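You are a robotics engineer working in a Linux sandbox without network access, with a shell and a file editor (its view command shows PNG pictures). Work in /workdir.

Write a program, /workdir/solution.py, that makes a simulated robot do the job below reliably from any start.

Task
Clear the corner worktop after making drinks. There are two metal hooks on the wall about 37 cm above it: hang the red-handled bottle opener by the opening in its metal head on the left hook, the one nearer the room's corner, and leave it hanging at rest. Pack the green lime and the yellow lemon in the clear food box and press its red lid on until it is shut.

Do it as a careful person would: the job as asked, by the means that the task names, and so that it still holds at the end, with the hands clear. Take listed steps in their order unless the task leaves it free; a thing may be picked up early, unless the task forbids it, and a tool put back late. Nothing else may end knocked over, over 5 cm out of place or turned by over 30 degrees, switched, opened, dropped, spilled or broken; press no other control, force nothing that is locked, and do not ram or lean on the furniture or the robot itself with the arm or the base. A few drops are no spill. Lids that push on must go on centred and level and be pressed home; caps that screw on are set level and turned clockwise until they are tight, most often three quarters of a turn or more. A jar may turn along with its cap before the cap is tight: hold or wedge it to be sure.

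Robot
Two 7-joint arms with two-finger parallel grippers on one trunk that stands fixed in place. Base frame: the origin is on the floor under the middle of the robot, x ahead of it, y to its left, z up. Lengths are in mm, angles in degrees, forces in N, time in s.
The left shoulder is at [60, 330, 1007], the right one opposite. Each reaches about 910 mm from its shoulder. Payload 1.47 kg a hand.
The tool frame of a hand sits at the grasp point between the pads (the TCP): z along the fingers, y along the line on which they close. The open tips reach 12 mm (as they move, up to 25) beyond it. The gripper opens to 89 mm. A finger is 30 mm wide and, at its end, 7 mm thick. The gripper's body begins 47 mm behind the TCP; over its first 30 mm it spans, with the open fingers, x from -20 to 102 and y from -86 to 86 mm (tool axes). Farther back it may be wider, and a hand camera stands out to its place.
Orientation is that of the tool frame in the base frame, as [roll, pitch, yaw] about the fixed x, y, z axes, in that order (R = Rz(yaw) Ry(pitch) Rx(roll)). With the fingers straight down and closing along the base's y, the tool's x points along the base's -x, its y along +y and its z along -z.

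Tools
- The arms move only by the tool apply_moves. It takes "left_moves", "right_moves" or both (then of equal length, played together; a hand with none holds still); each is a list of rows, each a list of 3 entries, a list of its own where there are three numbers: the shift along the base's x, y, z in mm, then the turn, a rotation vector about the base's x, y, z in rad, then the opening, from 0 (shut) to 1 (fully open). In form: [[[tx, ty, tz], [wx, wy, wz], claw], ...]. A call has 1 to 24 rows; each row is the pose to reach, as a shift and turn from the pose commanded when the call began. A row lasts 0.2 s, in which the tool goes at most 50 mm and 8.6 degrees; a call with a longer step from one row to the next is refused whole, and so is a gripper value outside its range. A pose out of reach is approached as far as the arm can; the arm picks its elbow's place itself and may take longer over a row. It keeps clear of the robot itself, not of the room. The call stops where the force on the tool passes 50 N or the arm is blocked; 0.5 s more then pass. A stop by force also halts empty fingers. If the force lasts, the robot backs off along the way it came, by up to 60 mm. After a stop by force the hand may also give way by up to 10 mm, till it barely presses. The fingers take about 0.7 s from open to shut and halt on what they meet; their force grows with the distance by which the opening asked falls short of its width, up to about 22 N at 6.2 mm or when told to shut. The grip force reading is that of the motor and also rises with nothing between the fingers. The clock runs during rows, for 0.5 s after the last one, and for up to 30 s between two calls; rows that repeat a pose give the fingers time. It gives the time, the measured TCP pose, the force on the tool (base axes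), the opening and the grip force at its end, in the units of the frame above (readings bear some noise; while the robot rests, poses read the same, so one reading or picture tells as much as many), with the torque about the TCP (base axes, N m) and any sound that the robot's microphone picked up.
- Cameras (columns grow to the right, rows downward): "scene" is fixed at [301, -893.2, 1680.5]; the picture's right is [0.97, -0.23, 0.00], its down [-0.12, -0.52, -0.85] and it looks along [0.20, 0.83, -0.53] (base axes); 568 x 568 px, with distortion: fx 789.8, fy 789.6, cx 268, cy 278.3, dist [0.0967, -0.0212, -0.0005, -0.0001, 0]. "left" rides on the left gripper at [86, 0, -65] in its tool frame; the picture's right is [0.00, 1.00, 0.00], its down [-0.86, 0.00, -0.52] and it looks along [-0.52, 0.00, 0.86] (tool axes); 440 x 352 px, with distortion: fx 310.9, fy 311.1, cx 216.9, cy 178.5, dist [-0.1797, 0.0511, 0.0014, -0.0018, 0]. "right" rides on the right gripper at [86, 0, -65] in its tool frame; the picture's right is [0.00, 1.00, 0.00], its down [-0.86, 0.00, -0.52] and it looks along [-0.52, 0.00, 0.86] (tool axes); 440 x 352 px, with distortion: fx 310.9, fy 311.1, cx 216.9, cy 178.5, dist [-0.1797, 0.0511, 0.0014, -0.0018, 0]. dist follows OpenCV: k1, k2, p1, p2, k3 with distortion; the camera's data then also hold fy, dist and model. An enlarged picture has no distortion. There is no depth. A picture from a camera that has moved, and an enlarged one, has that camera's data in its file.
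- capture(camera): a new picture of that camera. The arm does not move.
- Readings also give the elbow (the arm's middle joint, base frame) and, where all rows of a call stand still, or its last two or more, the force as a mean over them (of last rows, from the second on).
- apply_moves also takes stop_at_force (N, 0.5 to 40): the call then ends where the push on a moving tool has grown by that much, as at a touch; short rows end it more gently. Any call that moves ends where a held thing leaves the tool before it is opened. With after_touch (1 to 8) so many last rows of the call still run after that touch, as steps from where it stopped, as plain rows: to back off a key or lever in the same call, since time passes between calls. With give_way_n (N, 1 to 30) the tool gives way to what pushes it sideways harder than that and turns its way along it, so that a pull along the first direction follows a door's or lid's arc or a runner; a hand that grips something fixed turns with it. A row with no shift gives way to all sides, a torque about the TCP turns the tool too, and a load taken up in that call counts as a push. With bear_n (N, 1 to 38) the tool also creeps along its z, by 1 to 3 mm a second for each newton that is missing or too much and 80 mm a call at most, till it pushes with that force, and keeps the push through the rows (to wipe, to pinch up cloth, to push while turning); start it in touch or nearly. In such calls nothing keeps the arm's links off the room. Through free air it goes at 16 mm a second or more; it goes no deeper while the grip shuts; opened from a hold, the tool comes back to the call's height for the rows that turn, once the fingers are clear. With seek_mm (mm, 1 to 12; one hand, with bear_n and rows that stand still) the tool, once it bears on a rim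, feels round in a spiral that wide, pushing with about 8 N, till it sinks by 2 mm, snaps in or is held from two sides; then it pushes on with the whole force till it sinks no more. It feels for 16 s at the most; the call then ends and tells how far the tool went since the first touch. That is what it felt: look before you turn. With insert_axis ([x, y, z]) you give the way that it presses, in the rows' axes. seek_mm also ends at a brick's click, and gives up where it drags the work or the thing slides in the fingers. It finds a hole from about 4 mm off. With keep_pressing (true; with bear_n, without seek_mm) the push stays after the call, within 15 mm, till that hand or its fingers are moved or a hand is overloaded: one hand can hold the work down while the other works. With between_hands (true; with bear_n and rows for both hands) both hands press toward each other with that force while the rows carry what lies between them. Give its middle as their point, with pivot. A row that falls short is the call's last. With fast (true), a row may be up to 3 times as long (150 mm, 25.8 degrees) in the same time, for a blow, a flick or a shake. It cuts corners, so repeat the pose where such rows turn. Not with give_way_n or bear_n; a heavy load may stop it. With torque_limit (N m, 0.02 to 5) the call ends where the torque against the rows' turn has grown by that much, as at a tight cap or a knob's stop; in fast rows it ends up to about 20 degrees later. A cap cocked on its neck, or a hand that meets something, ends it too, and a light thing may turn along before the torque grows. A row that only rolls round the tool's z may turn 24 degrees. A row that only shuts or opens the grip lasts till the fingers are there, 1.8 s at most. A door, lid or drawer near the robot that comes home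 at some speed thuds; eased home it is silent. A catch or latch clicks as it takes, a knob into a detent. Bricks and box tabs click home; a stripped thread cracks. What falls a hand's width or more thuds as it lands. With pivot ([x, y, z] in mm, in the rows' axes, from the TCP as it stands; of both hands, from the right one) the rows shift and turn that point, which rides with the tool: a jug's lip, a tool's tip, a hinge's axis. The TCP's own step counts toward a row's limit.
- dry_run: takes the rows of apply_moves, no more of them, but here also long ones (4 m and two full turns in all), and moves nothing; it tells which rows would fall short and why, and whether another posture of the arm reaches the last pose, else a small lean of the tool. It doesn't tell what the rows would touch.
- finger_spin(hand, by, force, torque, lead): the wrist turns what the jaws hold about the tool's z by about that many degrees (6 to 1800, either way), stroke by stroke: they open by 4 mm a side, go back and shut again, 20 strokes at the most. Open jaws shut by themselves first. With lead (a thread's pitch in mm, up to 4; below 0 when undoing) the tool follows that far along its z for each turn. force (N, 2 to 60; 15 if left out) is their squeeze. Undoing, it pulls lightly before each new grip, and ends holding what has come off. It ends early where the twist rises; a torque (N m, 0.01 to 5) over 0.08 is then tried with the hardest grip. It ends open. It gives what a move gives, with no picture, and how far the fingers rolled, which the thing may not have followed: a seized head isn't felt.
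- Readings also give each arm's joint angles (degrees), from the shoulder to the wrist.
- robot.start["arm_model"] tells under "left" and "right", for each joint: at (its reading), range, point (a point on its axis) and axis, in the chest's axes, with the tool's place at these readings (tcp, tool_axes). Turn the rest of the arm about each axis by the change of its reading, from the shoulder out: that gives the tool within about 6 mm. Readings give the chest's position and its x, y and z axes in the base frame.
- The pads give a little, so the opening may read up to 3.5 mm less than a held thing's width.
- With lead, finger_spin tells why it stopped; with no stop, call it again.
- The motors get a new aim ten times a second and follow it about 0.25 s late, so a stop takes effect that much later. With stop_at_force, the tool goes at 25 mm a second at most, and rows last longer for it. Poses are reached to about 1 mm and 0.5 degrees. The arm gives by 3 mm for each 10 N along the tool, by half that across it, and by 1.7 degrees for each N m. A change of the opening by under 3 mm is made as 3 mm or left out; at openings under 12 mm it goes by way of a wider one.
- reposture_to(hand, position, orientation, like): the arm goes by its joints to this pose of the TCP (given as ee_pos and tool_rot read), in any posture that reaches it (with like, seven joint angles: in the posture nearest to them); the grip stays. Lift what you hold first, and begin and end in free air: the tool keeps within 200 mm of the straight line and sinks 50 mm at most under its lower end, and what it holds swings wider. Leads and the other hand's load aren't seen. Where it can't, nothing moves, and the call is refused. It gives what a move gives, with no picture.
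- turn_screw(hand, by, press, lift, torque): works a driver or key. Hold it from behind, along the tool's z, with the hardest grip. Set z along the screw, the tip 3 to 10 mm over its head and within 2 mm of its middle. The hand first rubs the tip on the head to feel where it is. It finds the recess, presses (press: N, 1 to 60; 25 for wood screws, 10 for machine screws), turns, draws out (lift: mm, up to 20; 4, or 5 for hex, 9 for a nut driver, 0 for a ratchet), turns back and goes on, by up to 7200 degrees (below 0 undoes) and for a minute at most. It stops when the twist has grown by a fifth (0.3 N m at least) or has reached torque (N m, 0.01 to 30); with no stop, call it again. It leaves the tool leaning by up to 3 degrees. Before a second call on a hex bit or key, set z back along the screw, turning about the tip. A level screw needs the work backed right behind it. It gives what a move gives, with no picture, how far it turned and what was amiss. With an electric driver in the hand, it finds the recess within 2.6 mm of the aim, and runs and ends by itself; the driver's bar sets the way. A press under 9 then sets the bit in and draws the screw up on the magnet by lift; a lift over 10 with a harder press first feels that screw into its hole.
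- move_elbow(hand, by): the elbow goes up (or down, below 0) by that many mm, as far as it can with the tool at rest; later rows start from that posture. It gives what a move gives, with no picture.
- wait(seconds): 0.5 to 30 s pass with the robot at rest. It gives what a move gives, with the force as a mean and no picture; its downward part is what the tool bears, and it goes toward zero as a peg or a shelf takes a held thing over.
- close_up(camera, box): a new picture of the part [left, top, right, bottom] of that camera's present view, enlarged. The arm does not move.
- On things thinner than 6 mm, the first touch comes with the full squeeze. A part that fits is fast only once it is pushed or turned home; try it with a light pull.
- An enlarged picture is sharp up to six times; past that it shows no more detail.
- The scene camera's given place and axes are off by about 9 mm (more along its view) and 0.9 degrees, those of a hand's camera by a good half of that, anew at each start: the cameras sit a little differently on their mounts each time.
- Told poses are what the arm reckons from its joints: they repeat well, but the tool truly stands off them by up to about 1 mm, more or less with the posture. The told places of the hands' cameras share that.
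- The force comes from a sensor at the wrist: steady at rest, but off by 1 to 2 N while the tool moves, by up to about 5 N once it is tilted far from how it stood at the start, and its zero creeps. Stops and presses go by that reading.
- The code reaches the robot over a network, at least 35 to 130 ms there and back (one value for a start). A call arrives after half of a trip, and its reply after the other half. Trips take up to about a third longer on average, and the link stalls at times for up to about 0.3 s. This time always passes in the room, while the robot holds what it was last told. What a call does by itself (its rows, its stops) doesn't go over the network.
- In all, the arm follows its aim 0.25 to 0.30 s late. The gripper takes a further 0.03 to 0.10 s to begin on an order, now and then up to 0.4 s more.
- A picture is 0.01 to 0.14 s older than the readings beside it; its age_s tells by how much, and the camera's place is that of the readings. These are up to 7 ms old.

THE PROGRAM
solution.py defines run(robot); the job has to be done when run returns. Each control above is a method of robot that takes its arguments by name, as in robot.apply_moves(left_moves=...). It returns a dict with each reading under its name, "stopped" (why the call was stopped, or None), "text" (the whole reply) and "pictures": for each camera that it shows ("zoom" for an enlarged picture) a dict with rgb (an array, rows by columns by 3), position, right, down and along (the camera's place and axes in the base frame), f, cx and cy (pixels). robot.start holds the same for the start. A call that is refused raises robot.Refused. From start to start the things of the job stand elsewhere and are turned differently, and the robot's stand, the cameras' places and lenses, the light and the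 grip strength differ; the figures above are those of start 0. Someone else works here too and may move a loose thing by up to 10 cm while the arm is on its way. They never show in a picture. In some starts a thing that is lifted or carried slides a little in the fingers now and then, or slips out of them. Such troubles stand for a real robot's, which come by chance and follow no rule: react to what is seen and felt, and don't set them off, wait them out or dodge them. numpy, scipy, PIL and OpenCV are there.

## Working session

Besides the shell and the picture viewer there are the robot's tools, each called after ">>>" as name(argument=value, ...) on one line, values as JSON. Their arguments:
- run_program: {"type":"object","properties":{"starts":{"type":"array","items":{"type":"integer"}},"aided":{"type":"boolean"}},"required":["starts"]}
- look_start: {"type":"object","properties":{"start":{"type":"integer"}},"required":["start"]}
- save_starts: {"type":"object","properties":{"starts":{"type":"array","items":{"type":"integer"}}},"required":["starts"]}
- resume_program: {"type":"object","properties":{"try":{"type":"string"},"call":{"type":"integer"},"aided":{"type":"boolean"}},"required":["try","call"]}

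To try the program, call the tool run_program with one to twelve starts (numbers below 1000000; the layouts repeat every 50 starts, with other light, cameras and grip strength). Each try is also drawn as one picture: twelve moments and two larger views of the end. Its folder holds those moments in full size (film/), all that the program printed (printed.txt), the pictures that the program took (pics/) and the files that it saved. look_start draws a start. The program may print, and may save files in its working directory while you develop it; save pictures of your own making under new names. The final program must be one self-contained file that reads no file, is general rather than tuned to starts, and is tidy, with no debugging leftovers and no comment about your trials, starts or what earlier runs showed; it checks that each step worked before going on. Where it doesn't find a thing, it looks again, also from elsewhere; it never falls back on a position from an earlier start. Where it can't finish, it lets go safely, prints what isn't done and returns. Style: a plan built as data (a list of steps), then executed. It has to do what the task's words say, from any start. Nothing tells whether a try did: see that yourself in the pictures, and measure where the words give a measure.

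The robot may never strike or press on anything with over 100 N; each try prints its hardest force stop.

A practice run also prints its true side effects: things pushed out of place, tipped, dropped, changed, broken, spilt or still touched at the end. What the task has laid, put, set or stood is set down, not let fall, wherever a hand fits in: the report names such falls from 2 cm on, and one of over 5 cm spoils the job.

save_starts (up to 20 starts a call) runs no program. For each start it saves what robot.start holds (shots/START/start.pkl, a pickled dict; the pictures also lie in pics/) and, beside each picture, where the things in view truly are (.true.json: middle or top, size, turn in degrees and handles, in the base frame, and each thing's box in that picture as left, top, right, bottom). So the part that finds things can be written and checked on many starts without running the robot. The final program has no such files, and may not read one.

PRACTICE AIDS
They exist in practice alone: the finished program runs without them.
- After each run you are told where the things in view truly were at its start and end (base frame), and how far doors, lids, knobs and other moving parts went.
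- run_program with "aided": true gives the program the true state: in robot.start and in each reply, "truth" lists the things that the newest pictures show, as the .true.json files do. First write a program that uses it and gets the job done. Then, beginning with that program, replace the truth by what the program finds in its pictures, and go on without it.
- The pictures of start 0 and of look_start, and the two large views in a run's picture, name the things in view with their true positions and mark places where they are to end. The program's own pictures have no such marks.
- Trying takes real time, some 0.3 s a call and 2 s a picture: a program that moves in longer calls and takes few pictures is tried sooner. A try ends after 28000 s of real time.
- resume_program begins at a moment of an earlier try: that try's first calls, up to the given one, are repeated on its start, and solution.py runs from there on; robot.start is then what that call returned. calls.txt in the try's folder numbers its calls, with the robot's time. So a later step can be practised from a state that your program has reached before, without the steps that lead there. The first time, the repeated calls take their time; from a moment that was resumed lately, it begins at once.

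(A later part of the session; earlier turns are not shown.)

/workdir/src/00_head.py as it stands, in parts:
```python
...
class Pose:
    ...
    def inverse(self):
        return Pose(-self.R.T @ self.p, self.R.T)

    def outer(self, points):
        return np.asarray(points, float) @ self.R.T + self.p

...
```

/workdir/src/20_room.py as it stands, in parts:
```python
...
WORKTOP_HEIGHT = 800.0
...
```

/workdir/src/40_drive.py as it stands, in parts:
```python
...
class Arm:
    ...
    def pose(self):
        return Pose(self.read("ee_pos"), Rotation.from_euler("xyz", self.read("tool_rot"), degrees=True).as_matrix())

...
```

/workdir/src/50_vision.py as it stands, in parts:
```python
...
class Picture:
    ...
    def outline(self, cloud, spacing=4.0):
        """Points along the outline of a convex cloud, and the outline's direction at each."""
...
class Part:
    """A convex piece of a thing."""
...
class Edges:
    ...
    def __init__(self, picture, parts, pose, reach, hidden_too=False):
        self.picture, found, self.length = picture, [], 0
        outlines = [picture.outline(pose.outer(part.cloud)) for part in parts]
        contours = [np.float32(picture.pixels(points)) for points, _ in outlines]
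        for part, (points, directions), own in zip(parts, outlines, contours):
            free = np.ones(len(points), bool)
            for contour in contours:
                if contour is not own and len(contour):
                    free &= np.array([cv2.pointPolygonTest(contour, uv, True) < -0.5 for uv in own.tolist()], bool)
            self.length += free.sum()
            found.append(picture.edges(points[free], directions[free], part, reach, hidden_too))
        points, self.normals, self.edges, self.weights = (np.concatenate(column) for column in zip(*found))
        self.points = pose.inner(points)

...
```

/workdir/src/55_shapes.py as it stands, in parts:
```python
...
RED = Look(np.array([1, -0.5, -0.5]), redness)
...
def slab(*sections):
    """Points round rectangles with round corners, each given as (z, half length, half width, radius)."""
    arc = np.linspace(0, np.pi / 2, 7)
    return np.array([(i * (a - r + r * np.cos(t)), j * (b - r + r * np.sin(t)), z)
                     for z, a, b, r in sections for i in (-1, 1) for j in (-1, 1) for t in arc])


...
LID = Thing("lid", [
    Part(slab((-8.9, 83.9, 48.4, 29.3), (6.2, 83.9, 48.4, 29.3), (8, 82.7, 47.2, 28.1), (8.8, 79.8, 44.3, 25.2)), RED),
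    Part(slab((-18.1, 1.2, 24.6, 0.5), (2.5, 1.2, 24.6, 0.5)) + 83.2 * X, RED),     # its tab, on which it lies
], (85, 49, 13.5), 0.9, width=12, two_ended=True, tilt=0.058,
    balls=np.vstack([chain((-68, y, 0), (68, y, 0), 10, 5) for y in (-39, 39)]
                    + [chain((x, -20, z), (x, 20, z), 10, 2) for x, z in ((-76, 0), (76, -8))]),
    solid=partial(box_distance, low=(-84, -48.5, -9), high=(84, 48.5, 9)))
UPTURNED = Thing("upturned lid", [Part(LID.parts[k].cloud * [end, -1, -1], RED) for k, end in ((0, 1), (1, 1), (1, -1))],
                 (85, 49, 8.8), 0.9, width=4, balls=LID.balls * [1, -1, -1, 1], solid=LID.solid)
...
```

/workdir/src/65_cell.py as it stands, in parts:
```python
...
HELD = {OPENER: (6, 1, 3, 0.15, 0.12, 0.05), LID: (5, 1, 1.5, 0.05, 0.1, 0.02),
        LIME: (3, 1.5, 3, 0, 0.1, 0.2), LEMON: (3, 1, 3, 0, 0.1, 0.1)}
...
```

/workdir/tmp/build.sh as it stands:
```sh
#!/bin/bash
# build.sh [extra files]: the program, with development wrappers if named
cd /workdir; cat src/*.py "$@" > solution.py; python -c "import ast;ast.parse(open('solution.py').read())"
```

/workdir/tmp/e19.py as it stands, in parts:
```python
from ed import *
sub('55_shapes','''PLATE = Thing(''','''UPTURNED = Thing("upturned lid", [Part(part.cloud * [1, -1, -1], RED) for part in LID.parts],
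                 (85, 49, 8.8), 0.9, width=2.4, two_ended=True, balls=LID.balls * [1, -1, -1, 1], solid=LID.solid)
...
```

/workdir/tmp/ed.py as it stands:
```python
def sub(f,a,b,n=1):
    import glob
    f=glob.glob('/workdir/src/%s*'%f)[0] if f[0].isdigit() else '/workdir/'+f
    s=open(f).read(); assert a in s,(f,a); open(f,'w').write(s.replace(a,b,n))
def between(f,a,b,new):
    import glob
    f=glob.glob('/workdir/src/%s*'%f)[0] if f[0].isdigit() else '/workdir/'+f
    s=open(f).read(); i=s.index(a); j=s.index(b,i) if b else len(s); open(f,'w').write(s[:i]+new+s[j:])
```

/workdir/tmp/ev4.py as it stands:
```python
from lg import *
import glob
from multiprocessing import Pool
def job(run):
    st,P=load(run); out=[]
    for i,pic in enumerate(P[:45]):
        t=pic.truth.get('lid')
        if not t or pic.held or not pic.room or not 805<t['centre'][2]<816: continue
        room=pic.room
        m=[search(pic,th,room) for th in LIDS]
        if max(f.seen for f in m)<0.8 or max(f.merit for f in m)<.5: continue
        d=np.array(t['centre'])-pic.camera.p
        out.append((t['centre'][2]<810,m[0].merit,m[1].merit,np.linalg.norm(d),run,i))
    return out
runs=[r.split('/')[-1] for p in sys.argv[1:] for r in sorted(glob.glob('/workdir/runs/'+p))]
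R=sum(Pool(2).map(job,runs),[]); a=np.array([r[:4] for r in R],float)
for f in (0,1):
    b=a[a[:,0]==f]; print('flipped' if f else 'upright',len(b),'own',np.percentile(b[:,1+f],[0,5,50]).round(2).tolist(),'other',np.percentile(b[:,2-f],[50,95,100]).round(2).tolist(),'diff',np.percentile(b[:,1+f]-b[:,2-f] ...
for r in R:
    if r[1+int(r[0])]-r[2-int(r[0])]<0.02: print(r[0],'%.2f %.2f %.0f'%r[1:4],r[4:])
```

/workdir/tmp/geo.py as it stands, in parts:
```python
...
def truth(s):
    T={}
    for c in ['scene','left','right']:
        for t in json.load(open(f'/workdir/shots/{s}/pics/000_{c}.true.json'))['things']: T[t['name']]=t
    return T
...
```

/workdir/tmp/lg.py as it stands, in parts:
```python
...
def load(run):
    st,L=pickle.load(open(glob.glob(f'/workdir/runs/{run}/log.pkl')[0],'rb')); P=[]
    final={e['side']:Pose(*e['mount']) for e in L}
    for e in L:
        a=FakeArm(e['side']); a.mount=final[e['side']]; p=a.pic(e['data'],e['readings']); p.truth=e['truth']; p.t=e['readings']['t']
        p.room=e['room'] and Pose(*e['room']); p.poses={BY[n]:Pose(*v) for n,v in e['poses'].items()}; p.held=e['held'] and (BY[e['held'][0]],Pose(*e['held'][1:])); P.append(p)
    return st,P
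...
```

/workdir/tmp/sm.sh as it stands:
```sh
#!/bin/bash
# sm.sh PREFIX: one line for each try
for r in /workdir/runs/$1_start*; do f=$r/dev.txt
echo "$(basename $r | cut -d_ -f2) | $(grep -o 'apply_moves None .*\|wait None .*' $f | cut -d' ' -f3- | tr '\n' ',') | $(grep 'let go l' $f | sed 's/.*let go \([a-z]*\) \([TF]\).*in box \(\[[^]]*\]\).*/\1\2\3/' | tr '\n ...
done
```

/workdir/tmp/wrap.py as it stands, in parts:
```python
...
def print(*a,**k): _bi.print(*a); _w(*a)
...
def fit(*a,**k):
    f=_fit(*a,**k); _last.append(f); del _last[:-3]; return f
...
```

```bash
cd /workdir/tmp; export OMP_NUM_THREADS=1; python lg.py 048_start17 23,25,30,32 2 2 0.7 1; grep -h "in hand" ../runs/048_start*/dev.txt | grep "w 1[12]\." | cut -c1-120
```

```text
 243.3 #25 in hand 0.99 [-11.2 -42.6 29. ] [-179. 0.4 -1.2] w 12.1 err [-1.1 0.7 -1. ] 1°
 254.8 #26 in hand 0.99 [-11.2 -42.5 29.2] [-178.8 0.4 -0.9] w 12.1 err [-0.7 -0.4 -1.3] 1°
 248.3 #24 in hand 0.95 [-11.9 -42.6 29.7] [-179.5 -0.3 0.2] w 12.0 err [0.2 0.6 -0.2] -1°
 260.2 #25 in hand 0.99 [-11.9 -42.6 29.7] [-179.4 -0.4 0.3] w 12.0 err [0.2 1.1 -0.7] 0°
 243.6 #24 in hand 0.91 [-11.9 -42.5 30.3] [179.8 -0.3 -0.1] w 12.0 err [0.1 0.1 -1.6] 1°
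 256.4 #25 in hand 0.99 [-12. -42.4 30.4] [179.9 -0.3 -0.3] w 12.0 err [0.5 -0.1 -1. ] -0°
 236.2 #24 in hand 0.85 [-10.8 -42.7 29.5] [-0.1 179.9 1.9] w 12.2 err [-2.3 -0.7 -0.1] -0°
 250.4 #25 in hand 0.83 [-10.5 -42.7 30.2] [0. -178.8 -1.9] w 12.2 err [-2. -2.5 -0.5] -0°
 263.5 #26 in hand 0.83 [-10.4 -42.6 30.3] [-0.2 -178.2 -3. ] w 12.2 err [-1.4 -2.4 -0.5] 0°
 277.9 #27 in hand 0.83 [-10.4 -42.6 30. ] [-0.2 -178.2 -4.4] w 12.2 err [-1.7 -2.1 -0.2] 0°
 344.7 #31 in hand 0.98 [-12.2 -42.7 29.8] [-179.5 -0.5 0. ] w 12.2 err [-0.3 -0.7 0.3] -0°
 357.0 #32 in hand 0.96 [-12.3 -42.7 30.2] [-179. -0.6 0.4] w 12.2 err [-0.2 -0.5 -0.9] -0°
 329.0 #37 in hand 0.96 [-12.6 42.4 30.4] [-179.3 -0. 1. ] w 11.9 err [0.1 -0.8 -0.6] -0°
 340.3 #38 in hand 0.98 [-12.6 42.3 30.1] [-179.3 0. 1.3] w 11.9 err [-0.9 -0.2 0.1] -0°
 217.6 #24 in hand 0.99 [-12.2 -42.4 29.8] [-179.7 0.1 0.2] w 12.0 err [0.7 -0.9 0.2] -1°
 228.9 #25 in hand 0.99 [-12.2 -42.3 29.8] [-179.4 0.2 0.3] w 12.0 err [0.9 -0.3 -0.1] 0°
 258.3 #25 in hand 0.74 [-11.2 -42.6 28.7] [0.5 179.7 0.3] w 12.0 err [2.1 0.3 -0.3] 0°
 271.4 #26 in hand 0.74 [-11.2 -42.5 28.7] [0.4 179.6 0.9] w 12.0 err [1.5 0.8 -0.1] 0°
 316.1 #33 in hand 0.95 [-12. 42.6 29.9] [-180. -0.2 -0.9] w 12.0 err [0.3 0.7 -0. ] 0°
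 328.2 #34 in hand 0.95 [-12.1 42.4 30. ] [179.7 0.2 0.4] w 12.0 err [0.6 0.6 -0.2] 0°
 246.6 #25 in hand 0.97 [-12.1 -42.7 30.3] [-179.8 -0.2 0.6] w 11.9 err [-0.5 -0.4 -0.5] 0°
 258.0 #26 in hand 0.94 [-12.1 -42.6 30.3] [-179.7 -0.1 0.7] w 11.9 err [-0.6 0.3 -0.7] -0°
 221.8 #26 in hand 0.90 [-11.3 -42.5 30. ] [-179.6 0. 0.3] w 11.9 err [0.2 -0.8 -0. ] 0°
 235.9 #27 in hand 0.90 [-11.4 -42.2 30.9] [178.7 -0.1 1.9] w 11.9 err [0.5 -0.4 -0.9] 1°
 249.0 #28 in hand 0.90 [-11.4 -42.2 30.8] [178.8 -0.1 1.9] w 11.9 err [-0.3 -0.6 -0.8] -0°
 263.3 #29 in hand 0.90 [-11.4 -42.3 30.6] [179.1 -0.1 2.1] w 11.9 err [0.4 -1.2 0.1] 0°
 274.6 #30 in hand 0.95 [-11.4 -42.2 30.8] [178.8 0. 1.8] w 11.9 err [-0.4 -1. -0.7] -0°
 226.8 #24 in hand 1.00 [-12.3 -42.5 30.3] [-180. 0.1 1.3] w 11.8 err [1.2 -0.5 0.1] 0°
 238.3 #25 in hand 0.99 [-12.3 -42.5 30.3] [-179.8 0. 1.4] w 11.8 err [0.8 -0.3 0.2] 0°
 273.3 #24 in hand 0.70 [-11.2 -42.9 28.9] [0.1 -179.9 2.3] w 12.2 err [0.8 1.4 0.3] 0°
 283.4 #25 in hand 0.75 [-9.7 -42.8 28.3] [0.5 179.5 -4.4] w 12.2 err [1.7 2.1 1.8] 0°
```

View /workdir/tmp/m1.png

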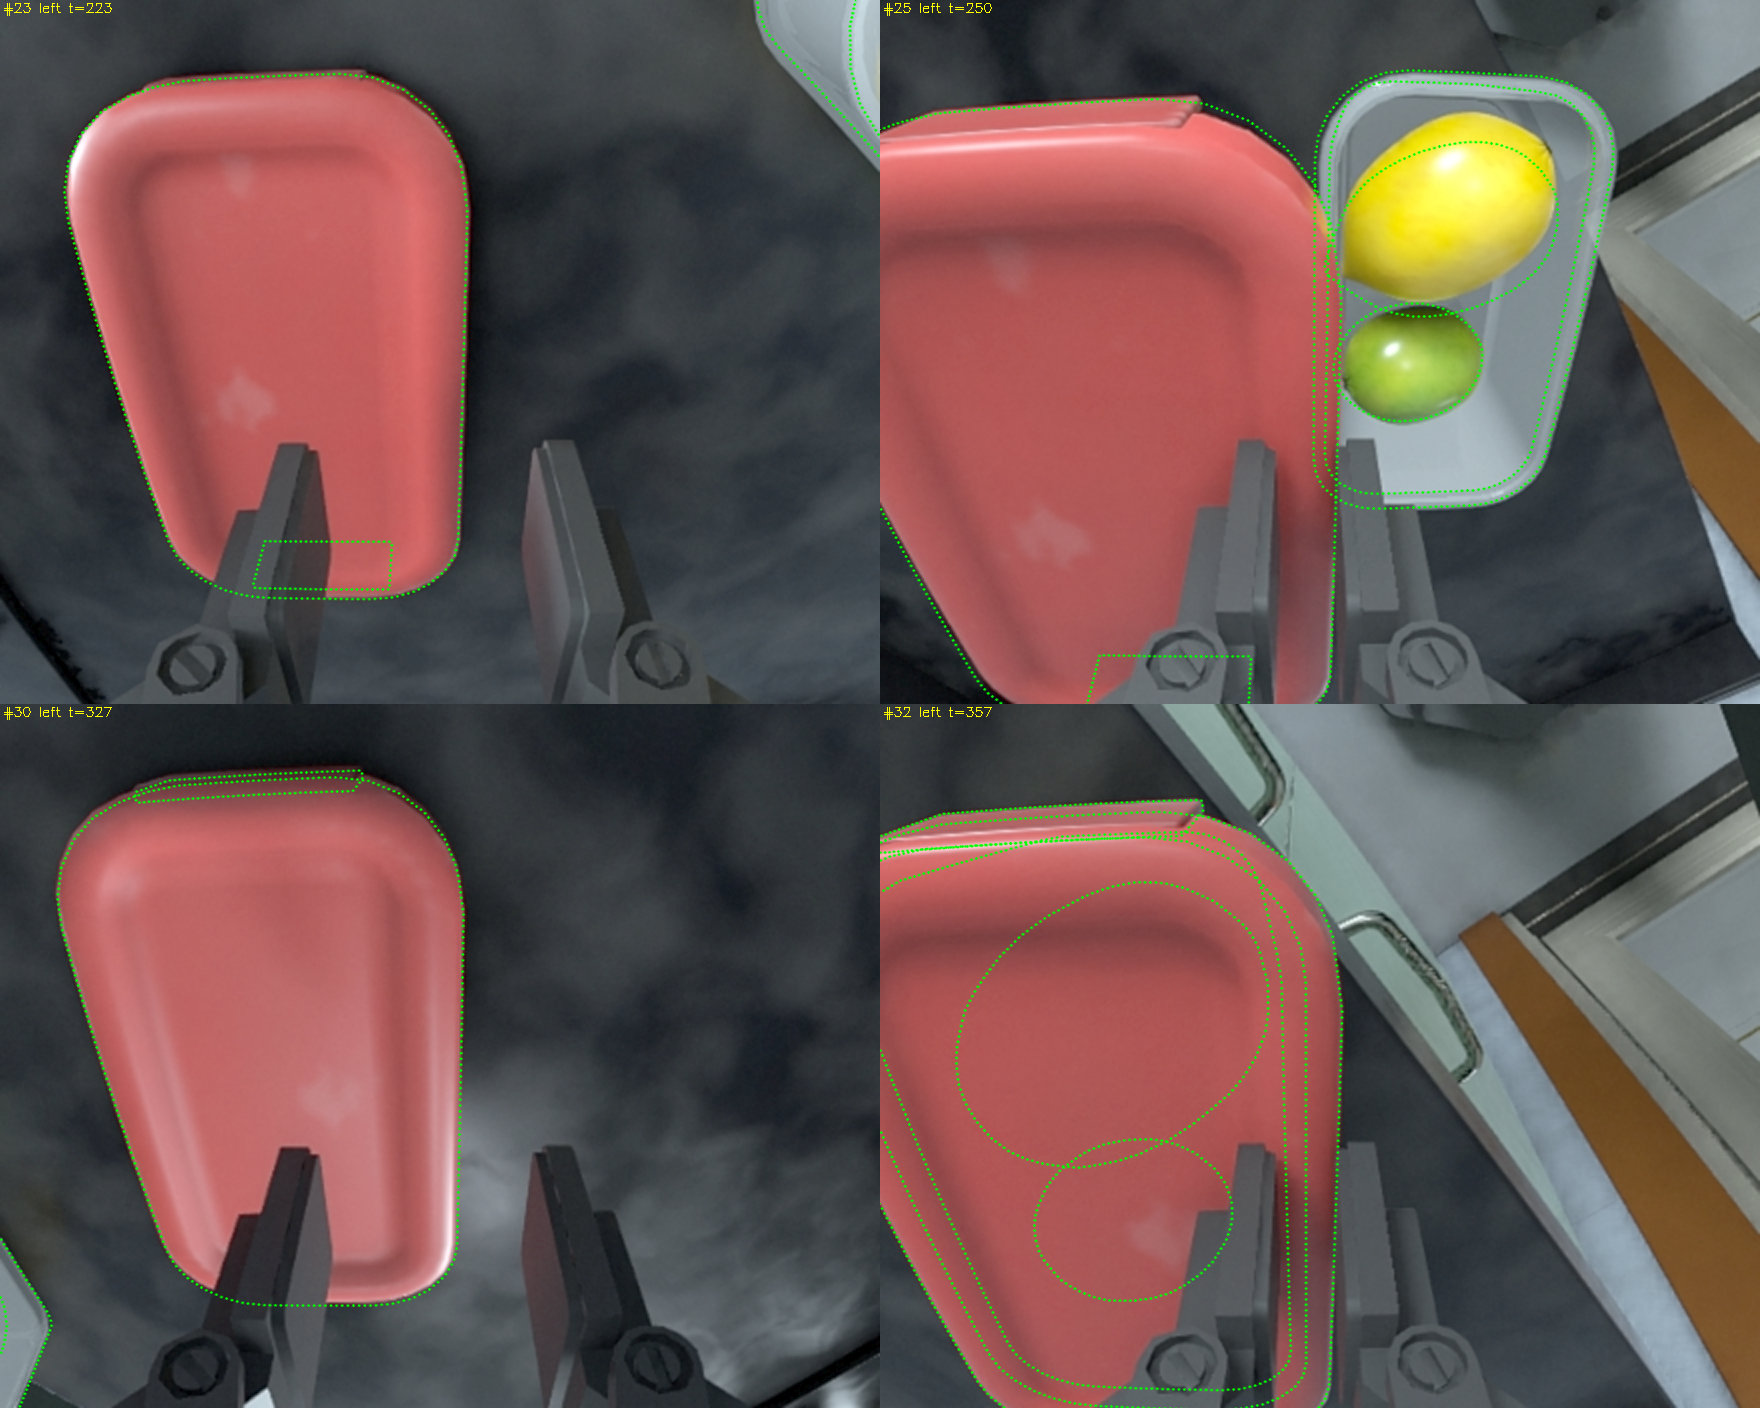

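```bash
cd /workdir/tmp; export OMP_NUM_THREADS=1; cat > ev5.py <<'EOF'
from lg import *
from multiprocessing import Pool
def job(run):
    st,P=load(run); out=[]
    for i,pic in enumerate(P):
        t=pic.truth.get('lid')
        if not t or not pic.held or pic.held[0] is not LID or pic.opening<6: continue
        f=max((fit([pic],LID.parts,pic.tool@pic.held[1],HELD[LID],r,LID.roughness) for r in (4,9,16)),key=lambda f:f.support)
        h=pic.tool.inverse()@f.pose; e=pic.tool.R.T@(f.pose.p-t['centre'])
        out.append([h.R[0,0]>0,f.support,*e,np.degrees(np.arcsin(h.R[2,0]*np.sign(h.R[0,0]))),np.degrees(np.arcsin(h.R[1,0]*np.sign(h.R[0,0])))])
    return out
runs=[r.split('/')[-1] for p in sys.argv[1:] for r in sorted(glob.glob('/workdir/runs/'+p))]
a=np.array(sum(Pool(2).map(job,runs),[]),float); np.set_printoptions(precision=2)
for k in (0,1):
    b=a[a[:,0]==k,1:]; print(k,len(b),'mean',b.mean(0),'sd',b.std(0))
EOF
python ev5.py '048_*' '038_*' '037_*'; python ev4.py '048_*' '038_*' '04[57]_*' | head; cat > e26.py <<'EOF'
from ed import *
sub('55','''    Part(slab((-18.1, 1.2, 24.6, 0.5), (2.5, 1.2, 24.6, 0.5)) + 83.2 * X, RED),     # its tab, on which it lies
''','''    *(Part(slab((-18.1, 1.2, 24.6, 0.5), (2.5, 1.2, 24.6, 0.5)) + x * X, RED) for x in (-83.2, 83.2)),     # its tabs
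''')
sub('55','[Part(LID.parts[k].cloud * [end, -1, -1], RED) for k, end in ((0, 1), (1, 1), (1, -1))]','[Part(part.cloud * [1, -1, -1], RED) for part in LID.parts]')
sub('50','outlines = [picture.outline(pose.outer(part.cloud)) for part in parts]','outlines = [picture.outline(np.maximum(pose.outer(part.cloud), (-np.inf, -np.inf, WORKTOP_HEIGHT)))\n                    for part in parts]')
EOF
python e26.py; python ev5.py '048_*' '038_*' '037_*'; python ev4.py '048_*' '038_*' '04[57]_*' | head
```

```text
0 16 mean [ 0.83  1.95  0.44  0.3  -0.27 -0.15] sd [0.06 0.73 0.52 0.67 0.8  0.13]
1 45 mean [ 0.95  0.49  0.14  0.57  0.04 -0.01] sd [0.04 0.48 0.53 0.61 0.58 0.17]
upright 65 own [0.83, 0.85, 0.97] other [0.7, 0.8, 0.83] diff [0.14, 0.15, 0.19, 0.22]
flipped 29 own [0.39, 0.86, 0.98] other [0.8, 0.89, 0.91] diff [-0.14, 0.08, 0.1, 0.15]
True 0.53 0.39 217 ('045_start25', 8)
0 16 mean [ 0.96  0.4   0.45  0.46 -0.4   0.04] sd [0.03 0.55 0.47 0.52 0.95 0.18]
1 45 mean [ 0.95  0.49  0.14  0.57  0.04 -0.01] sd [0.04 0.48 0.53 0.61 0.58 0.17]
upright 65 own [0.83, 0.85, 0.97] other [0.7, 0.8, 0.83] diff [0.13, 0.15, 0.19, 0.23]
flipped 28 own [0.39, 0.92, 0.98] other [0.82, 0.89, 0.91] diff [-0.13, 0.08, 0.1, 0.13]
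True 0.52 0.39 217 ('045_start25', 8)
```

```bash
cd /workdir/tmp; W=140 ./d 048_start9 "STEP put the lid" | grep -v "lime seen" | head -32; echo; W=140 ./d 048_start19 "STEP put the lid" | grep -v "lime seen\|lemon seen"| head -32
```

```text
 231.0 STEP put the lid on (real 263s, call 128)
 231.0 grasp lid ('right', [0.06, -0.0, -1.0], 'k0', 'o40') 1.5s
 252.1 #22 lid seen 0.99/0.95 [559.4 -128.8 814.6] moved 3 err [0.4 1.2 1.6] 0°
 256.5 #23 lid seen 0.97/0.91 [558.5 -129.1 813.9] moved 1 err [-0.5 0.9 0.9] 0°
 263.9 feel left 5.2 [-0. -0.5 5.2] [545.1 -90.1 841.9] [-0.3 0.7 0.7]
 273.3 #24 in hand 0.70 [-11.2 -42.9 28.9] [0.1 -179.9 2.3] w 12.2 err [0.8 1.4 0.3] 0°
 273.3 #24 food box seen 1.00/0.72 [514.5 45. 830.3] moved 1 err [0.5 1. 0.3] 0°
 283.4 feel left 8.9 [0.4 -0.4 8.8] [555.4 20.2 891.9] [-0.3 0.1 1. ]
 283.4 #25 in hand 0.75 [-9.7 -42.8 28.3] [0.5 179.5 -4.4] w 12.2 err [1.7 2.1 1.8] 0°
 285.4 let go lid True w 12.2->23.9 [517.7 44.1 864.8] in box [1.6 -2.9 34.5] [0. -0.2 0.2]
 293.3 STEP press the lid shut (real 340s, call 161)
 298.1 #27 lid seen 1.00/0.89 [515.4 42.2 860.9] moved 1 err [-0.6 0.2 -0.1] 0°
 308.1 feel left 6.9 [0.3 0.5 6.8] [515.4 42.9 890. ] [-0.1 0. 0.4]
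 314.1 ! apply_moves None snap
 322.6 STEP put the food box back (real 380s, call 174)
 322.6 STEP withdraw the hands (real 380s, call 174)
END real 392s

 221.3 STEP put the lid on (real 271s, call 132)
 221.3 grasp lid ('right', [0.06, -0.0, -1.0], 'k0', 'o40') 1.6s
 229.5 #23 lid seen 0.85/0.94 [509.1 -130.6 814.3] moved 2 err [0.1 -0.6 1.3] -0°
 233.7 #24 lid seen 0.91/0.90 [509.9 -130.6 813.9] moved 1 err [0.9 -0.6 0.9] -0°
 240.9 feel left 4.7 [0.5 0.4 4.7] [520.9 -169.8 842.8] [-0.6 0.4 -0.8]
 245.9 ! apply_moves stopped in row 5 (right hand): the held thing left the tool; the commanded pose is now the measured one None
Setback: the lid slipped out of the hand.
 258.1 #28 inspect lid 0.99 (array([474.7, -23.8, 843. ]), 'tilt 34', 'err [-0.3 -0.8 1. ] -0°')
 258.1 grasp lid ('right', [-0.12, 0.54, -0.83], 'k0', 'o40') 1.3s
 268.9 #29 lid seen 1.00/0.87 [474.6 -24.1 842.9] moved 0 err [-0.4 -1.1 0.9] -1°
 272.9 #30 lid seen 0.98/0.89 [474.2 -24.3 842.2] moved 1 err [-0.8 -1.3 0.2] -1°
Setback: the fingers did not catch the lid.
 299.4 #34 inspect lid 0.98 (array([486.5, -25.6, 839.3]), 'tilt 40', 'err [-0.5 -0.6 1.3] -0°')
 299.4 grasp lid ('right', [-0.21, 0.61, -0.76], 'k0', 'o40') 0.8s
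 308.1 #35 lid seen 0.85/0.90 [487.7 -24.7 838.6] moved 2 err [0.7 0.3 0.6] 0°
 312.2 #36 lid seen 0.98/0.90 [487.4 -24.6 837.9] moved 1 err [0.4 0.4 -0.1] -0°
 329.0 #37 in hand 0.96 [-12.6 42.4 30.4] [-179.3 -0. 1. ] w 11.9 err [0.1 -0.8 -0.6] -0°
 329.0 #37 food box seen 1.00/0.64 [457.3 76.9 830.1] moved 2 err [0.3 -0.1 0.1] -0°
 340.3 feel left 6.0 [-0.6 -0.2 5.9] [417.2 51.5 890.7] [-0.6 0.4 -0.6]
 340.3 #38 in hand 0.98 [-12.6 42.3 30.1] [-179.3 0. 1.3] w 11.9 err [-0.9 -0.2 0.1] -0°
 342.2 let go lid True w 11.9->24.1 [455.1 74.8 861.1] in box [0.2 3.1 31.1] [-0.4 0.5 -1. ]
 352.1 STEP press the lid shut (real 440s, call 205)
 356.8 #40 lid seen 0.97/0.72 [456.1 74.8 860.5] moved 1 err [0.1 -0.2 -0.5] -0°
 365.3 feel left 6.3 [-0.3 0. 6.3] [455.4 74.8 889.5] [-0.2 0.2 -0.5]
 371.3 ! apply_moves None snap
 379.6 STEP put the food box back (real 477s, call 217)
 379.6 STEP withdraw the hands (real 477s, call 217)
END real 485s
```

```bash
cd /workdir; tmp/build.sh tmp/wrap.py
```

```text
(no output)
```

>>> run_program(starts=[122,126,127,128,131,132,133,134,137,138,140,141], aided=true)

```text
start 122: the program ran to its end; ended at 312 s after 184 calls; force stops 0; side effects: none; picture: runs/049_start122/film.png
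truly, at the start (base frame, mm): bottle opener middle [729.0, 146.0, 812.0], turned -72.0 degrees; left corner hook top [903.0, 158.0, 1172.0], turned -90.0 degrees; lime middle [611.0, 346.0, 823.0], turned -87.0 degrees; food box middle [526.0, 91.0, 830.0], turned 173.0 degrees; lemon middle [853.0, 3.0, 828.0], turned -2.0 degrees; light switch middle [505.0, 440.0, 1236.0], turned to 6.0 degrees (shut -6.0, open 6.0)
truly, at the end (base frame, mm): bottle opener middle [895.0, 158.0, 1110.0], turned 153.0 degrees; left corner hook top [903.0, 158.0, 1172.0], turned -90.0 degrees; food box middle [527.0, 91.0, 830.0], turned 173.0 degrees; lemon middle [499.0, 97.0, 835.0], turned -63.0 degrees; light switch middle [505.0, 440.0, 1236.0], turned to 6.0 degrees (shut -6.0, open 6.0)
truly, parts that move: light switch turns from -6 (shut) to 6 (open) degrees: 6 at the start, 6 to 6 on the way, 6 at the end
END real 384s

start 126: the program ran to its end; ended at 454 s after 258 calls; force stops 0; side effects: none; picture: runs/049_start126/film.png
truly, at the start (base frame, mm): bottle opener middle [618.0, 158.0, 812.0], turned 130.0 degrees; left corner hook top [803.0, 208.0, 1172.0], turned -90.0 degrees; lime middle [499.0, 319.0, 823.0], turned 2.0 degrees; food box middle [372.0, 106.0, 830.0], turned -74.0 degrees; lemon middle [759.0, -159.0, 828.0], turned -175.0 degrees; light switch middle [405.0, 490.0, 1236.0], turned to 6.0 degrees (shut -6.0, open 6.0)
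truly, at the end (base frame, mm): bottle opener middle [797.0, 208.0, 1109.0], turned 174.0 degrees; left corner hook top [803.0, 208.0, 1172.0], turned -90.0 degrees; food box middle [362.0, 102.0, 830.0], turned -75.0 degrees; light switch middle [405.0, 490.0, 1236.0], turned to 6.0 degrees (shut -6.0, open 6.0)
truly, parts that move: light switch turns from -6 (shut) to 6 (open) degrees: 6 at the start, 6 to 6 on the way, 6 at the end
Setback: the bottle opener slipped out of the hand.
END real 556s

start 127: the program ran to its end; ended at 310 s after 176 calls; force stops 0; side effects: none; picture: runs/049_start127/film.png
truly, at the start (base frame, mm): bottle opener middle [726.0, 339.0, 812.0], turned -107.0 degrees; left corner hook top [853.0, 208.0, 1172.0], turned -90.0 degrees; lime middle [416.0, 381.0, 823.0], turned 0.0 degrees; food box middle [571.0, 106.0, 830.0], turned 111.0 degrees; lemon middle [739.0, -100.0, 828.0], turned -1.0 degrees; light switch middle [455.0, 490.0, 1236.0], turned to 6.0 degrees (shut -6.0, open 6.0)
truly, at the end (base frame, mm): bottle opener middle [851.0, 208.0, 1108.0], turned 163.0 degrees; left corner hook top [853.0, 208.0, 1172.0], turned -90.0 degrees; food box middle [571.0, 105.0, 830.0], turned 110.0 degrees; lemon middle [567.0, 129.0, 834.0], turned -114.0 degrees; light switch middle [455.0, 490.0, 1236.0], turned to 6.0 degrees (shut -6.0, open 6.0)
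truly, parts that move: light switch turns from -6 (shut) to 6 (open) degrees: 6 at the start, 6 to 6 on the way, 6 at the end; left pan cupboard door turns from 0 (shut) to 88 (open) degrees: 0 at the start, 0 to 0 on the way, 0 at the end
END real 377s

start 128: the program ran to its end; ended at 308 s after 176 calls; force stops 0; side effects: none; picture: runs/049_start128/film.png
truly, at the start (base frame, mm): bottle opener middle [641.0, 247.0, 812.0], turned 164.0 degrees; left corner hook top [853.0, 158.0, 1172.0], turned -90.0 degrees; lime middle [486.0, 254.0, 823.0], turned 0.0 degrees; food box middle [528.0, 48.0, 830.0], turned -98.0 degrees; lemon middle [674.0, 4.0, 828.0], turned 86.0 degrees; light switch middle [455.0, 440.0, 1236.0], turned to 6.0 degrees (shut -6.0, open 6.0); lid middle [509.0, -130.0, 813.0], turned 0.0 degrees
truly, at the end (base frame, mm): bottle opener middle [843.0, 158.0, 1110.0], turned 149.0 degrees; left corner hook top [853.0, 158.0, 1172.0], turned -90.0 degrees; food box middle [527.0, 49.0, 830.0], turned -98.0 degrees; light switch middle [455.0, 440.0, 1236.0], turned to 6.0 degrees (shut -6.0, open 6.0)
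truly, parts that move: light switch turns from -6 (shut) to 6 (open) degrees: 6 at the start, 6 to 6 on the way, 6 at the end; left pan cupboard door turns from 0 (shut) to 88 (open) degrees: 0 at the start, 0 to 0 on the way, 0 at the end
END real 376s

start 131: the program ran to its end; ended at 287 s after 169 calls; force stops 0; side effects: none; picture: runs/049_start131/film.png
truly, at the start (base frame, mm): bottle opener middle [746.0, 328.0, 812.0], turned 24.0 degrees; left corner hook top [853.0, 158.0, 1172.0], turned -90.0 degrees; lime middle [562.0, 331.0, 823.0], turned 85.0 degrees; food box middle [455.0, 85.0, 830.0], turned 166.0 degrees; lemon middle [738.0, 69.0, 828.0], turned 87.0 degrees; light switch middle [455.0, 440.0, 1236.0], turned to 6.0 degrees (shut -6.0, open 6.0)
truly, at the end (base frame, mm): bottle opener middle [847.0, 158.0, 1109.0], turned 172.0 degrees; left corner hook top [853.0, 158.0, 1172.0], turned -90.0 degrees; lime middle [500.0, 76.0, 827.0], turned 87.0 degrees; food box middle [456.0, 82.0, 830.0], turned 166.0 degrees; lemon middle [439.0, 84.0, 833.0], turned 42.0 degrees; light switch middle [455.0, 440.0, 1236.0], turned to 6.0 degrees (shut -6.0, open 6.0)
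truly, parts that move: light switch turns from -6 (shut) to 6 (open) degrees: 6 at the start, 6 to 6 on the way, 6 at the end
END real 358s

start 132: the program ran to its end; ended at 331 s after 184 calls; force stops 0; side effects: none; picture: runs/049_start132/film.png
truly, at the start (base frame, mm): bottle opener middle [489.0, 372.0, 812.0], turned -49.0 degrees; left corner hook top [803.0, 208.0, 1172.0], turned -90.0 degrees; lime middle [324.0, 109.0, 823.0], turned 173.0 degrees; food box middle [510.0, 214.0, 830.0], turned -179.0 degrees; lemon middle [660.0, 50.0, 828.0], turned 0.0 degrees; light switch middle [405.0, 490.0, 1236.0], turned to 6.0 degrees (shut -6.0, open 6.0); lid middle [459.0, -80.0, 813.0], turned 0.0 degrees
truly, at the end (base frame, mm): bottle opener middle [802.0, 208.0, 1108.0], turned 149.0 degrees; left corner hook top [803.0, 208.0, 1172.0], turned -90.0 degrees; lime middle [474.0, 211.0, 827.0], turned 98.0 degrees; food box middle [509.0, 213.0, 830.0], turned -179.0 degrees; lemon middle [532.0, 211.0, 832.0], turned 131.0 degrees; light switch middle [405.0, 490.0, 1236.0], turned to 6.0 degrees (shut -6.0, open 6.0)
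truly, parts that move: light switch turns from -6 (shut) to 6 (open) degrees: 6 at the start, 6 to 6 on the way, 6 at the end
END real 392s

start 133: the program ran to its end; ended at 456 s after 261 calls; force stops 0; side effects: none; picture: runs/049_start133/film.png
truly, at the start (base frame, mm): bottle opener middle [780.0, 359.0, 812.0], turned 65.0 degrees; lime middle [564.0, 361.0, 823.0], turned 173.0 degrees; food box middle [556.0, 83.0, 830.0], turned -87.0 degrees; lemon middle [814.0, 92.0, 828.0], turned -2.0 degrees; light switch middle [455.0, 440.0, 1236.0], turned to 6.0 degrees (shut -6.0, open 6.0)
truly, at the end (base frame, mm): bottle opener middle [851.0, 157.0, 1108.0], turned -180.0 degrees; lime middle [546.0, 119.0, 827.0], turned -162.0 degrees; food box middle [555.0, 82.0, 830.0], turned -86.0 degrees; lemon middle [557.0, 55.0, 834.0], turned 143.0 degrees; light switch middle [455.0, 440.0, 1236.0], turned to 6.0 degrees (shut -6.0, open 6.0)
truly, parts that move: light switch turns from -6 (shut) to 6 (open) degrees: 6 at the start, 6 to 6 on the way, 6 at the end
Setback: the two hooks are not to be seen.
Setback: the bottle opener slipped out of the hand.
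Setback: the bottle opener slipped out of the hand.
Setback: the bottle opener slipped out of the hand.
END real 530s

start 134: the program ran to its end; ended at 295 s after 166 calls; force stops 0; side effects: none; picture: runs/049_start134/film.png
truly, at the start (base frame, mm): bottle opener middle [768.0, 361.0, 812.0], turned 60.0 degrees; left corner hook top [853.0, 158.0, 1172.0], turned -90.0 degrees; lime middle [389.0, 308.0, 823.0], turned -176.0 degrees; food box middle [555.0, 153.0, 830.0], turned -72.0 degrees; lemon middle [639.0, -68.0, 828.0], turned -93.0 degrees; light switch middle [455.0, 440.0, 1236.0], turned to 6.0 degrees (shut -6.0, open 6.0)
truly, at the end (base frame, mm): bottle opener middle [843.0, 158.0, 1110.0], turned 148.0 degrees; left corner hook top [853.0, 158.0, 1172.0], turned -90.0 degrees; food box middle [553.0, 153.0, 830.0], turned -71.0 degrees; lemon middle [544.0, 174.0, 833.0], turned 61.0 degrees; light switch middle [455.0, 440.0, 1236.0], turned to 6.0 degrees (shut -6.0, open 6.0)
truly, parts that move: light switch turns from -6 (shut) to 6 (open) degrees: 6 at the start, 6 to 6 on the way, 6 at the end; left pan cupboard door turns from 0 (shut) to 88 (open) degrees: 0 at the start, 0 to 0 on the way, 0 at the end
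END real 367s

start 137: the program ran to its end; ended at 281 s after 157 calls; force stops 0; side effects: none; picture: runs/049_start137/film.png
truly, at the start (base frame, mm): bottle opener middle [708.0, 241.0, 812.0], turned 88.0 degrees; lime middle [558.0, 355.0, 823.0], turned 96.0 degrees; food box middle [513.0, 202.0, 830.0], turned -139.0 degrees; lemon middle [710.0, 50.0, 828.0], turned 0.0 degrees; light switch middle [455.0, 490.0, 1236.0], turned to 6.0 degrees (shut -6.0, open 6.0); lid middle [509.0, -80.0, 813.0], turned 0.0 degrees
truly, at the end (base frame, mm): bottle opener middle [850.0, 208.0, 1109.0], turned 168.0 degrees; food box middle [513.0, 204.0, 830.0], turned -140.0 degrees; lemon middle [494.0, 187.0, 833.0], turned 89.0 degrees; light switch middle [455.0, 490.0, 1236.0], turned to 6.0 degrees (shut -6.0, open 6.0)
truly, parts that move: light switch turns from -6 (shut) to 6 (open) degrees: 6 at the start, 6 to 6 on the way, 6 at the end
END real 334s

start 138: the program ran to its end; ended at 375 s after 211 calls; force stops 0; side effects: none; picture: runs/049_start138/film.png
truly, at the start (base frame, mm): bottle opener middle [739.0, 166.0, 812.0], turned -71.0 degrees; left corner hook top [903.0, 158.0, 1172.0], turned -90.0 degrees; lime middle [453.0, 370.0, 823.0], turned -83.0 degrees; food box middle [588.0, 83.0, 830.0], turned 5.0 degrees; lemon middle [691.0, -85.0, 828.0], turned -91.0 degrees; light switch middle [505.0, 440.0, 1236.0], turned to 6.0 degrees (shut -6.0, open 6.0)
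truly, at the end (base frame, mm): bottle opener middle [893.0, 158.0, 1110.0], turned 172.0 degrees; left corner hook top [903.0, 158.0, 1172.0], turned -90.0 degrees; food box middle [588.0, 84.0, 830.0], turned 5.0 degrees; light switch middle [505.0, 440.0, 1236.0], turned to 6.0 degrees (shut -6.0, open 6.0)
truly, parts that move: light switch turns from -6 (shut) to 6 (open) degrees: 6 at the start, 6 to 6 on the way, 6 at the end; left pan cupboard door turns from 0 (shut) to 88 (open) degrees: 0 at the start, 0 to 0 on the way, 0 at the end; right pan cupboard door turns from 0 (shut) to 100 (open) degrees: 0 at the start, 0 to 0 on the way, 0 at the end
Setback: the lid slipped out of the hand.
END real 453s

start 140: the program ran to its end; ended at 302 s after 170 calls; force stops 0; side effects: none; picture: runs/049_start140/film.png
truly, at the start (base frame, mm): bottle opener middle [792.0, 262.0, 812.0], turned 36.0 degrees; lime middle [416.0, 432.0, 823.0], turned 95.0 degrees; food box middle [514.0, 195.0, 830.0], turned 138.0 degrees; lemon middle [710.0, 50.0, 828.0], turned 0.0 degrees
truly, at the end (base frame, mm): lime middle [489.0, 217.0, 828.0], turned -133.0 degrees; food box middle [510.0, 195.0, 830.0], turned 137.0 degrees; lemon middle [529.0, 175.0, 833.0], turned 176.0 degrees
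truly, parts that move: left pan cupboard door turns from 0 (shut) to 88 (open) degrees: 0 at the start, 0 to 0 on the way, 0 at the end
END real 384s

start 141: the program ran to its end; ended at 307 s after 174 calls; force stops 0; side effects: none; picture: runs/049_start141/film.png
truly, at the start (base frame, mm): bottle opener middle [735.0, 163.0, 812.0], turned -177.0 degrees; left corner hook top [853.0, 158.0, 1172.0], turned -90.0 degrees; lime middle [471.0, 211.0, 823.0], turned -95.0 degrees; food box middle [488.0, 11.0, 830.0], turned 176.0 degrees; lemon middle [669.0, 81.0, 828.0], turned -87.0 degrees; light switch middle [455.0, 440.0, 1236.0], turned to 6.0 degrees (shut -6.0, open 6.0)
truly, at the end (base frame, mm): bottle opener middle [846.0, 158.0, 1110.0], turned 180.0 degrees; left corner hook top [853.0, 158.0, 1172.0], turned -90.0 degrees; lime middle [523.0, 3.0, 827.0], turned 80.0 degrees; food box middle [487.0, 9.0, 830.0], turned 176.0 degrees; lemon middle [465.0, 12.0, 833.0], turned -54.0 degrees; light switch middle [455.0, 440.0, 1236.0], turned to 6.0 degrees (shut -6.0, open 6.0)
truly, parts that move: light switch turns from -6 (shut) to 6 (open) degrees: 6 at the start, 6 to 6 on the way, 6 at the end; left pan cupboard door turns from 0 (shut) to 88 (open) degrees: 0 at the start, 0 to 0 on the way, 0 at the end
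END real 383s
```

```bash
cd /workdir/tmp; ./sm.sh 049; W=140 ./d 049_start126 "STEP hang" | grep -v "seen [01]" | head -50
```

```text
start122 | snap, | limeT[-33.2 -3.2 0.6] lemonT[25.3 0.1 12.3] lidT[0.1 1.6 31.3]  | drag 0 set 0 near 0 ref 0 shun 0 cf 1 ns 0 bug 0
start126 | snap, | limeT[33.3 -3.2 0.3] lemonT[-23.2 0.7 11.7] lidT[-0.1 2.5 33.3] lidT[-0.2 2.3 33.8]  | drag 0 set 0 near 0 ref 0 shun 0 cf 0 ns 0 bug 0
start127 | snap, | limeT[-33.7 -1.8 1. ] lemonT[22.8 0.2 12.5] lidT[0.6 1.9 31.5]  | drag 0 set 0 near 0 ref 0 shun 0 cf 0 ns 0 bug 0
start128 | snap, | limeT[32.6 -2. 0. ] lemonT[-22.2 0.2 12.3] lidT[0. 2.9 30.6]  | drag 0 set 0 near 0 ref 0 shun 0 cf 0 ns 0 bug 0
start131 | snap, | limeT[-33. -1.3 0.1] lemonT[23.2 0.8 12.1] lidT[-0.1 2.3 31. ]  | drag 0 set 0 near 1 ref 0 shun 0 cf 0 ns 0 bug 0
start132 | snap, | limeT[-33.4 -3.3 -0.6] lemonT[25.8 -1. 12.5] lidT[0. -2.5 31.2]  | drag 0 set 0 near 1 ref 0 shun 0 cf 0 ns 0 bug 0
start133 | snap, | limeT[32.9 -3.4 -0.2] lemonT[-24. -1.1 12.2] lidT[-0. 2.4 30.2]  | drag 0 set 0 near 1 ref 0 shun 0 cf 0 ns 0 bug 0
start134 | snap, | limeT[-32.4 -3.2 -0.5] lemonT[24. 1. 12.] lidT[-0.3 2. 31.3]  | drag 0 set 0 near 0 ref 0 shun 0 cf 0 ns 0 bug 0
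start137 | snap, | limeT[33.1 -3.3 -0.3] lemonT[-25. -1. 12.] lidT[0.6 2. 31.4]  | drag 0 set 0 near 0 ref 0 shun 0 cf 0 ns 0 bug 0
start138 | snap, | limeT[-33.2 -3.2 0.5] lemonT[25.9 0.6 12.8] lidT[0.5 2.8 30.6]  | drag 0 set 0 near 1 ref 0 shun 0 cf 0 ns 0 bug 0
start140 | snap, | limeT[33.5 -3.1 0.1] lemonT[-24.9 -2.8 12.4] lidT[-0.3 2.6 29.4]  | drag 0 set 0 near 1 ref 0 shun 0 cf 0 ns 0 bug 0
start141 | snap, | limeT[30.9 -3.4 0.3] lemonT[-25.5 2.1 11.8] lidT[0.5 -3.1 30.9]  | drag 0 set 0 near 0 ref 0 shun 0 cf 0 ns 0 bug 0
  56.0 STEP hang the bottle opener (real 66s, call 32)
  56.0 grasp bottle opener ('left', [0.03, -0.04, -1.0], 'k0', 'o44') 0.4s
  81.8 ! apply_moves stopped in row 9 (left hand): the held thing left the tool; the commanded pose is now the measured one thud
Setback: the bottle opener slipped out of the hand.
 107.5 #12 inspect bottle opener 0.95 (array([688.6, 93.1, 808.7]), 'tilt 3', 'err [1.6 0.1 -3.3] -0°')
 107.5 grasp bottle opener ('left', [0.05, -0.02, -1.0], 'k0', 'o44') 0.8s
 141.3 travel left True shunned 0 9s [68. 5. -57. 90. -5. 53. 15.]
 141.3 #15 in hand 0.63 [10. 0.3 19.9] [-177.3 0.2 0.4] w 21.6 err [-1.6 0.7 -7. ] -0°
 156.9 feel left 5.0 [-0.1 0. 5. ] [767.6 210.2 1097.7] [-0.3 0.3 0.7]
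 158.5 let go bottle opener True w 21.6->46.0 [788.7 209.2 1104.7] in box [-0.2 0.3 0. ]
 165.5 STEP pack the lime (real 193s, call 94)
 165.5 grasp lime ('left', [0.0, 0.0, -1.0], 'k0', 'o68') 0.7s
 199.1 #21 in hand 0.51 [-0.7 0.5 15.1] [179.9 -3.6 -0. ] w 43.2 err [-1.5 0.2 -0. ] 9°
 201.1 #22 in hand 0.54 [-1.4 0.7 16.3] [179.8 -7.4 -2.8] w 43.2 err [-0.8 0.6 -2.5] 11°
 210.4 let go lime True w 43.2->49.2 [364.6 138.6 829.2] in box [33.3 -3.2 0.3] [-0.5 0. 0.1]
 216.2 STEP pack the lemon (real 259s, call 122)
 216.2 grasp lemon ('right', [0.49, 0.1, -0.87], 'k0', 'o78') 1.1s
 249.6 #26 in hand 0.82 [-0.9 0.7 16.3] [173.9 -2. -44.5] w 53.2 err [0.3 0.9 -1. ] 9°
 251.4 #27 in hand 0.80 [-1.5 1. 16.6] [173.4 -6. -43.6] w 53.2 err [1.6 1.3 -1.2] 11°
 260.9 let go lemon True w 52.8->58.8 [377.5 83.4 841.1] in box [-23.2 0.7 11.7] [0.3 0.5 0.4]
 266.6 STEP put the lid on (real 322s, call 150)
 266.6 grasp lid ('left', [0.06, 0.0, -1.0], 'k0', 'o40') 1.3s
 295.8 feel left 4.8 [-0.6 0.5 4.7] [470.5 -118.5 842.1] [-0.5 -0.1 0.1]
 302.9 #31 in hand 0.88 [-10.9 -42.5 29.9] [179.9 -0.1 -0.2] w 12.0 err [0.2 0.9 -1.3] -0°
 313.0 feel left 9.3 [-0.3 -0.4 9.3] [330. 83.1 893.6] [-0.7 0.1 0.6]
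 316.8 #32 in hand 0.90 [-11. -42.7 29.2] [-178.6 0.1 -0.1] w 12.0 err [0.1 0.3 -1. ] -0°
 327.1 feel left 3.8 [0.8 0.3 3.8] [329.8 83.3 896.9] [-0.6 -0.6 -0.3]
 328.2 feel left 11.7 [0.7 0.3 11.7] [329.7 83.3 896.3] [-0.6 -0.3 -0.4]
 331.2 #33 in hand 0.89 [-11.1 -42.5 29.9] [179.6 -0.2 1.9] w 12.0 err [0.2 0.2 -0.7] 0°
 341.3 feel left 8.1 [-0.2 -0.2 8.1] [326.5 83.1 892.6] [-0.2 0. 0. ]
 341.3 #34 in hand 0.95 [-11.1 -42.6 29.5] [-179. 0. -1.6] w 12.0 err [0.2 -0.2 -2.1] 1°
 343.3 let go lid True w 12.0->24.0 [365.2 103.8 862.9] in box [-0.1 2.5 33.3] [-0.2 0. 0. ]
 369.2 #38 inspect lid 0.95 (array([365. , 103.7, 863.6]), 'tilt 3', 'err [-0. -0.3 -0.4] 0°')
 369.2 grasp lid ('left', [-0.02, -0.05, -1.0], 'k0', 'o40') 1.4s
 402.9 travel left True shunned 0 7s [17. -13. 12. 130. 3. 62. 132.]
 402.9 #41 in hand 0.96 [-12.9 41.9 31.6] [-175.2 -0.5 -3.8] w 12.0 err [-0.8 1.6 -0. ] 0°
 413.7 feel left 8.8 [-0. -0.1 8.8] [314.7 103.5 891.7] [-0.4 -0.1 0.2]
 413.7 #42 in hand 0.95 [-12.8 41.9 31.7] [-175.4 -0.4 -3.9] w 12.0 err [-0.4 1.6 0.1] -0°
 415.7 let go lid True w 12.0->24.0 [360.6 103.6 863.1] in box [-0.2 2.3 33.8] [-0.4 -0.2 -0.4]
 420.1 STEP press the lid shut (real 518s, call 241)
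 432.8 feel left 6.1 [0.4 -0.4 6.1] [360.6 103.6 889.3] [-0.3 -0.2 0.3]
 435.8 ! apply_moves None snap
 443.8 STEP put the food box back (real 545s, call 252)
 443.8 STEP withdraw the hands (real 545s, call 252)
END real 556s
```

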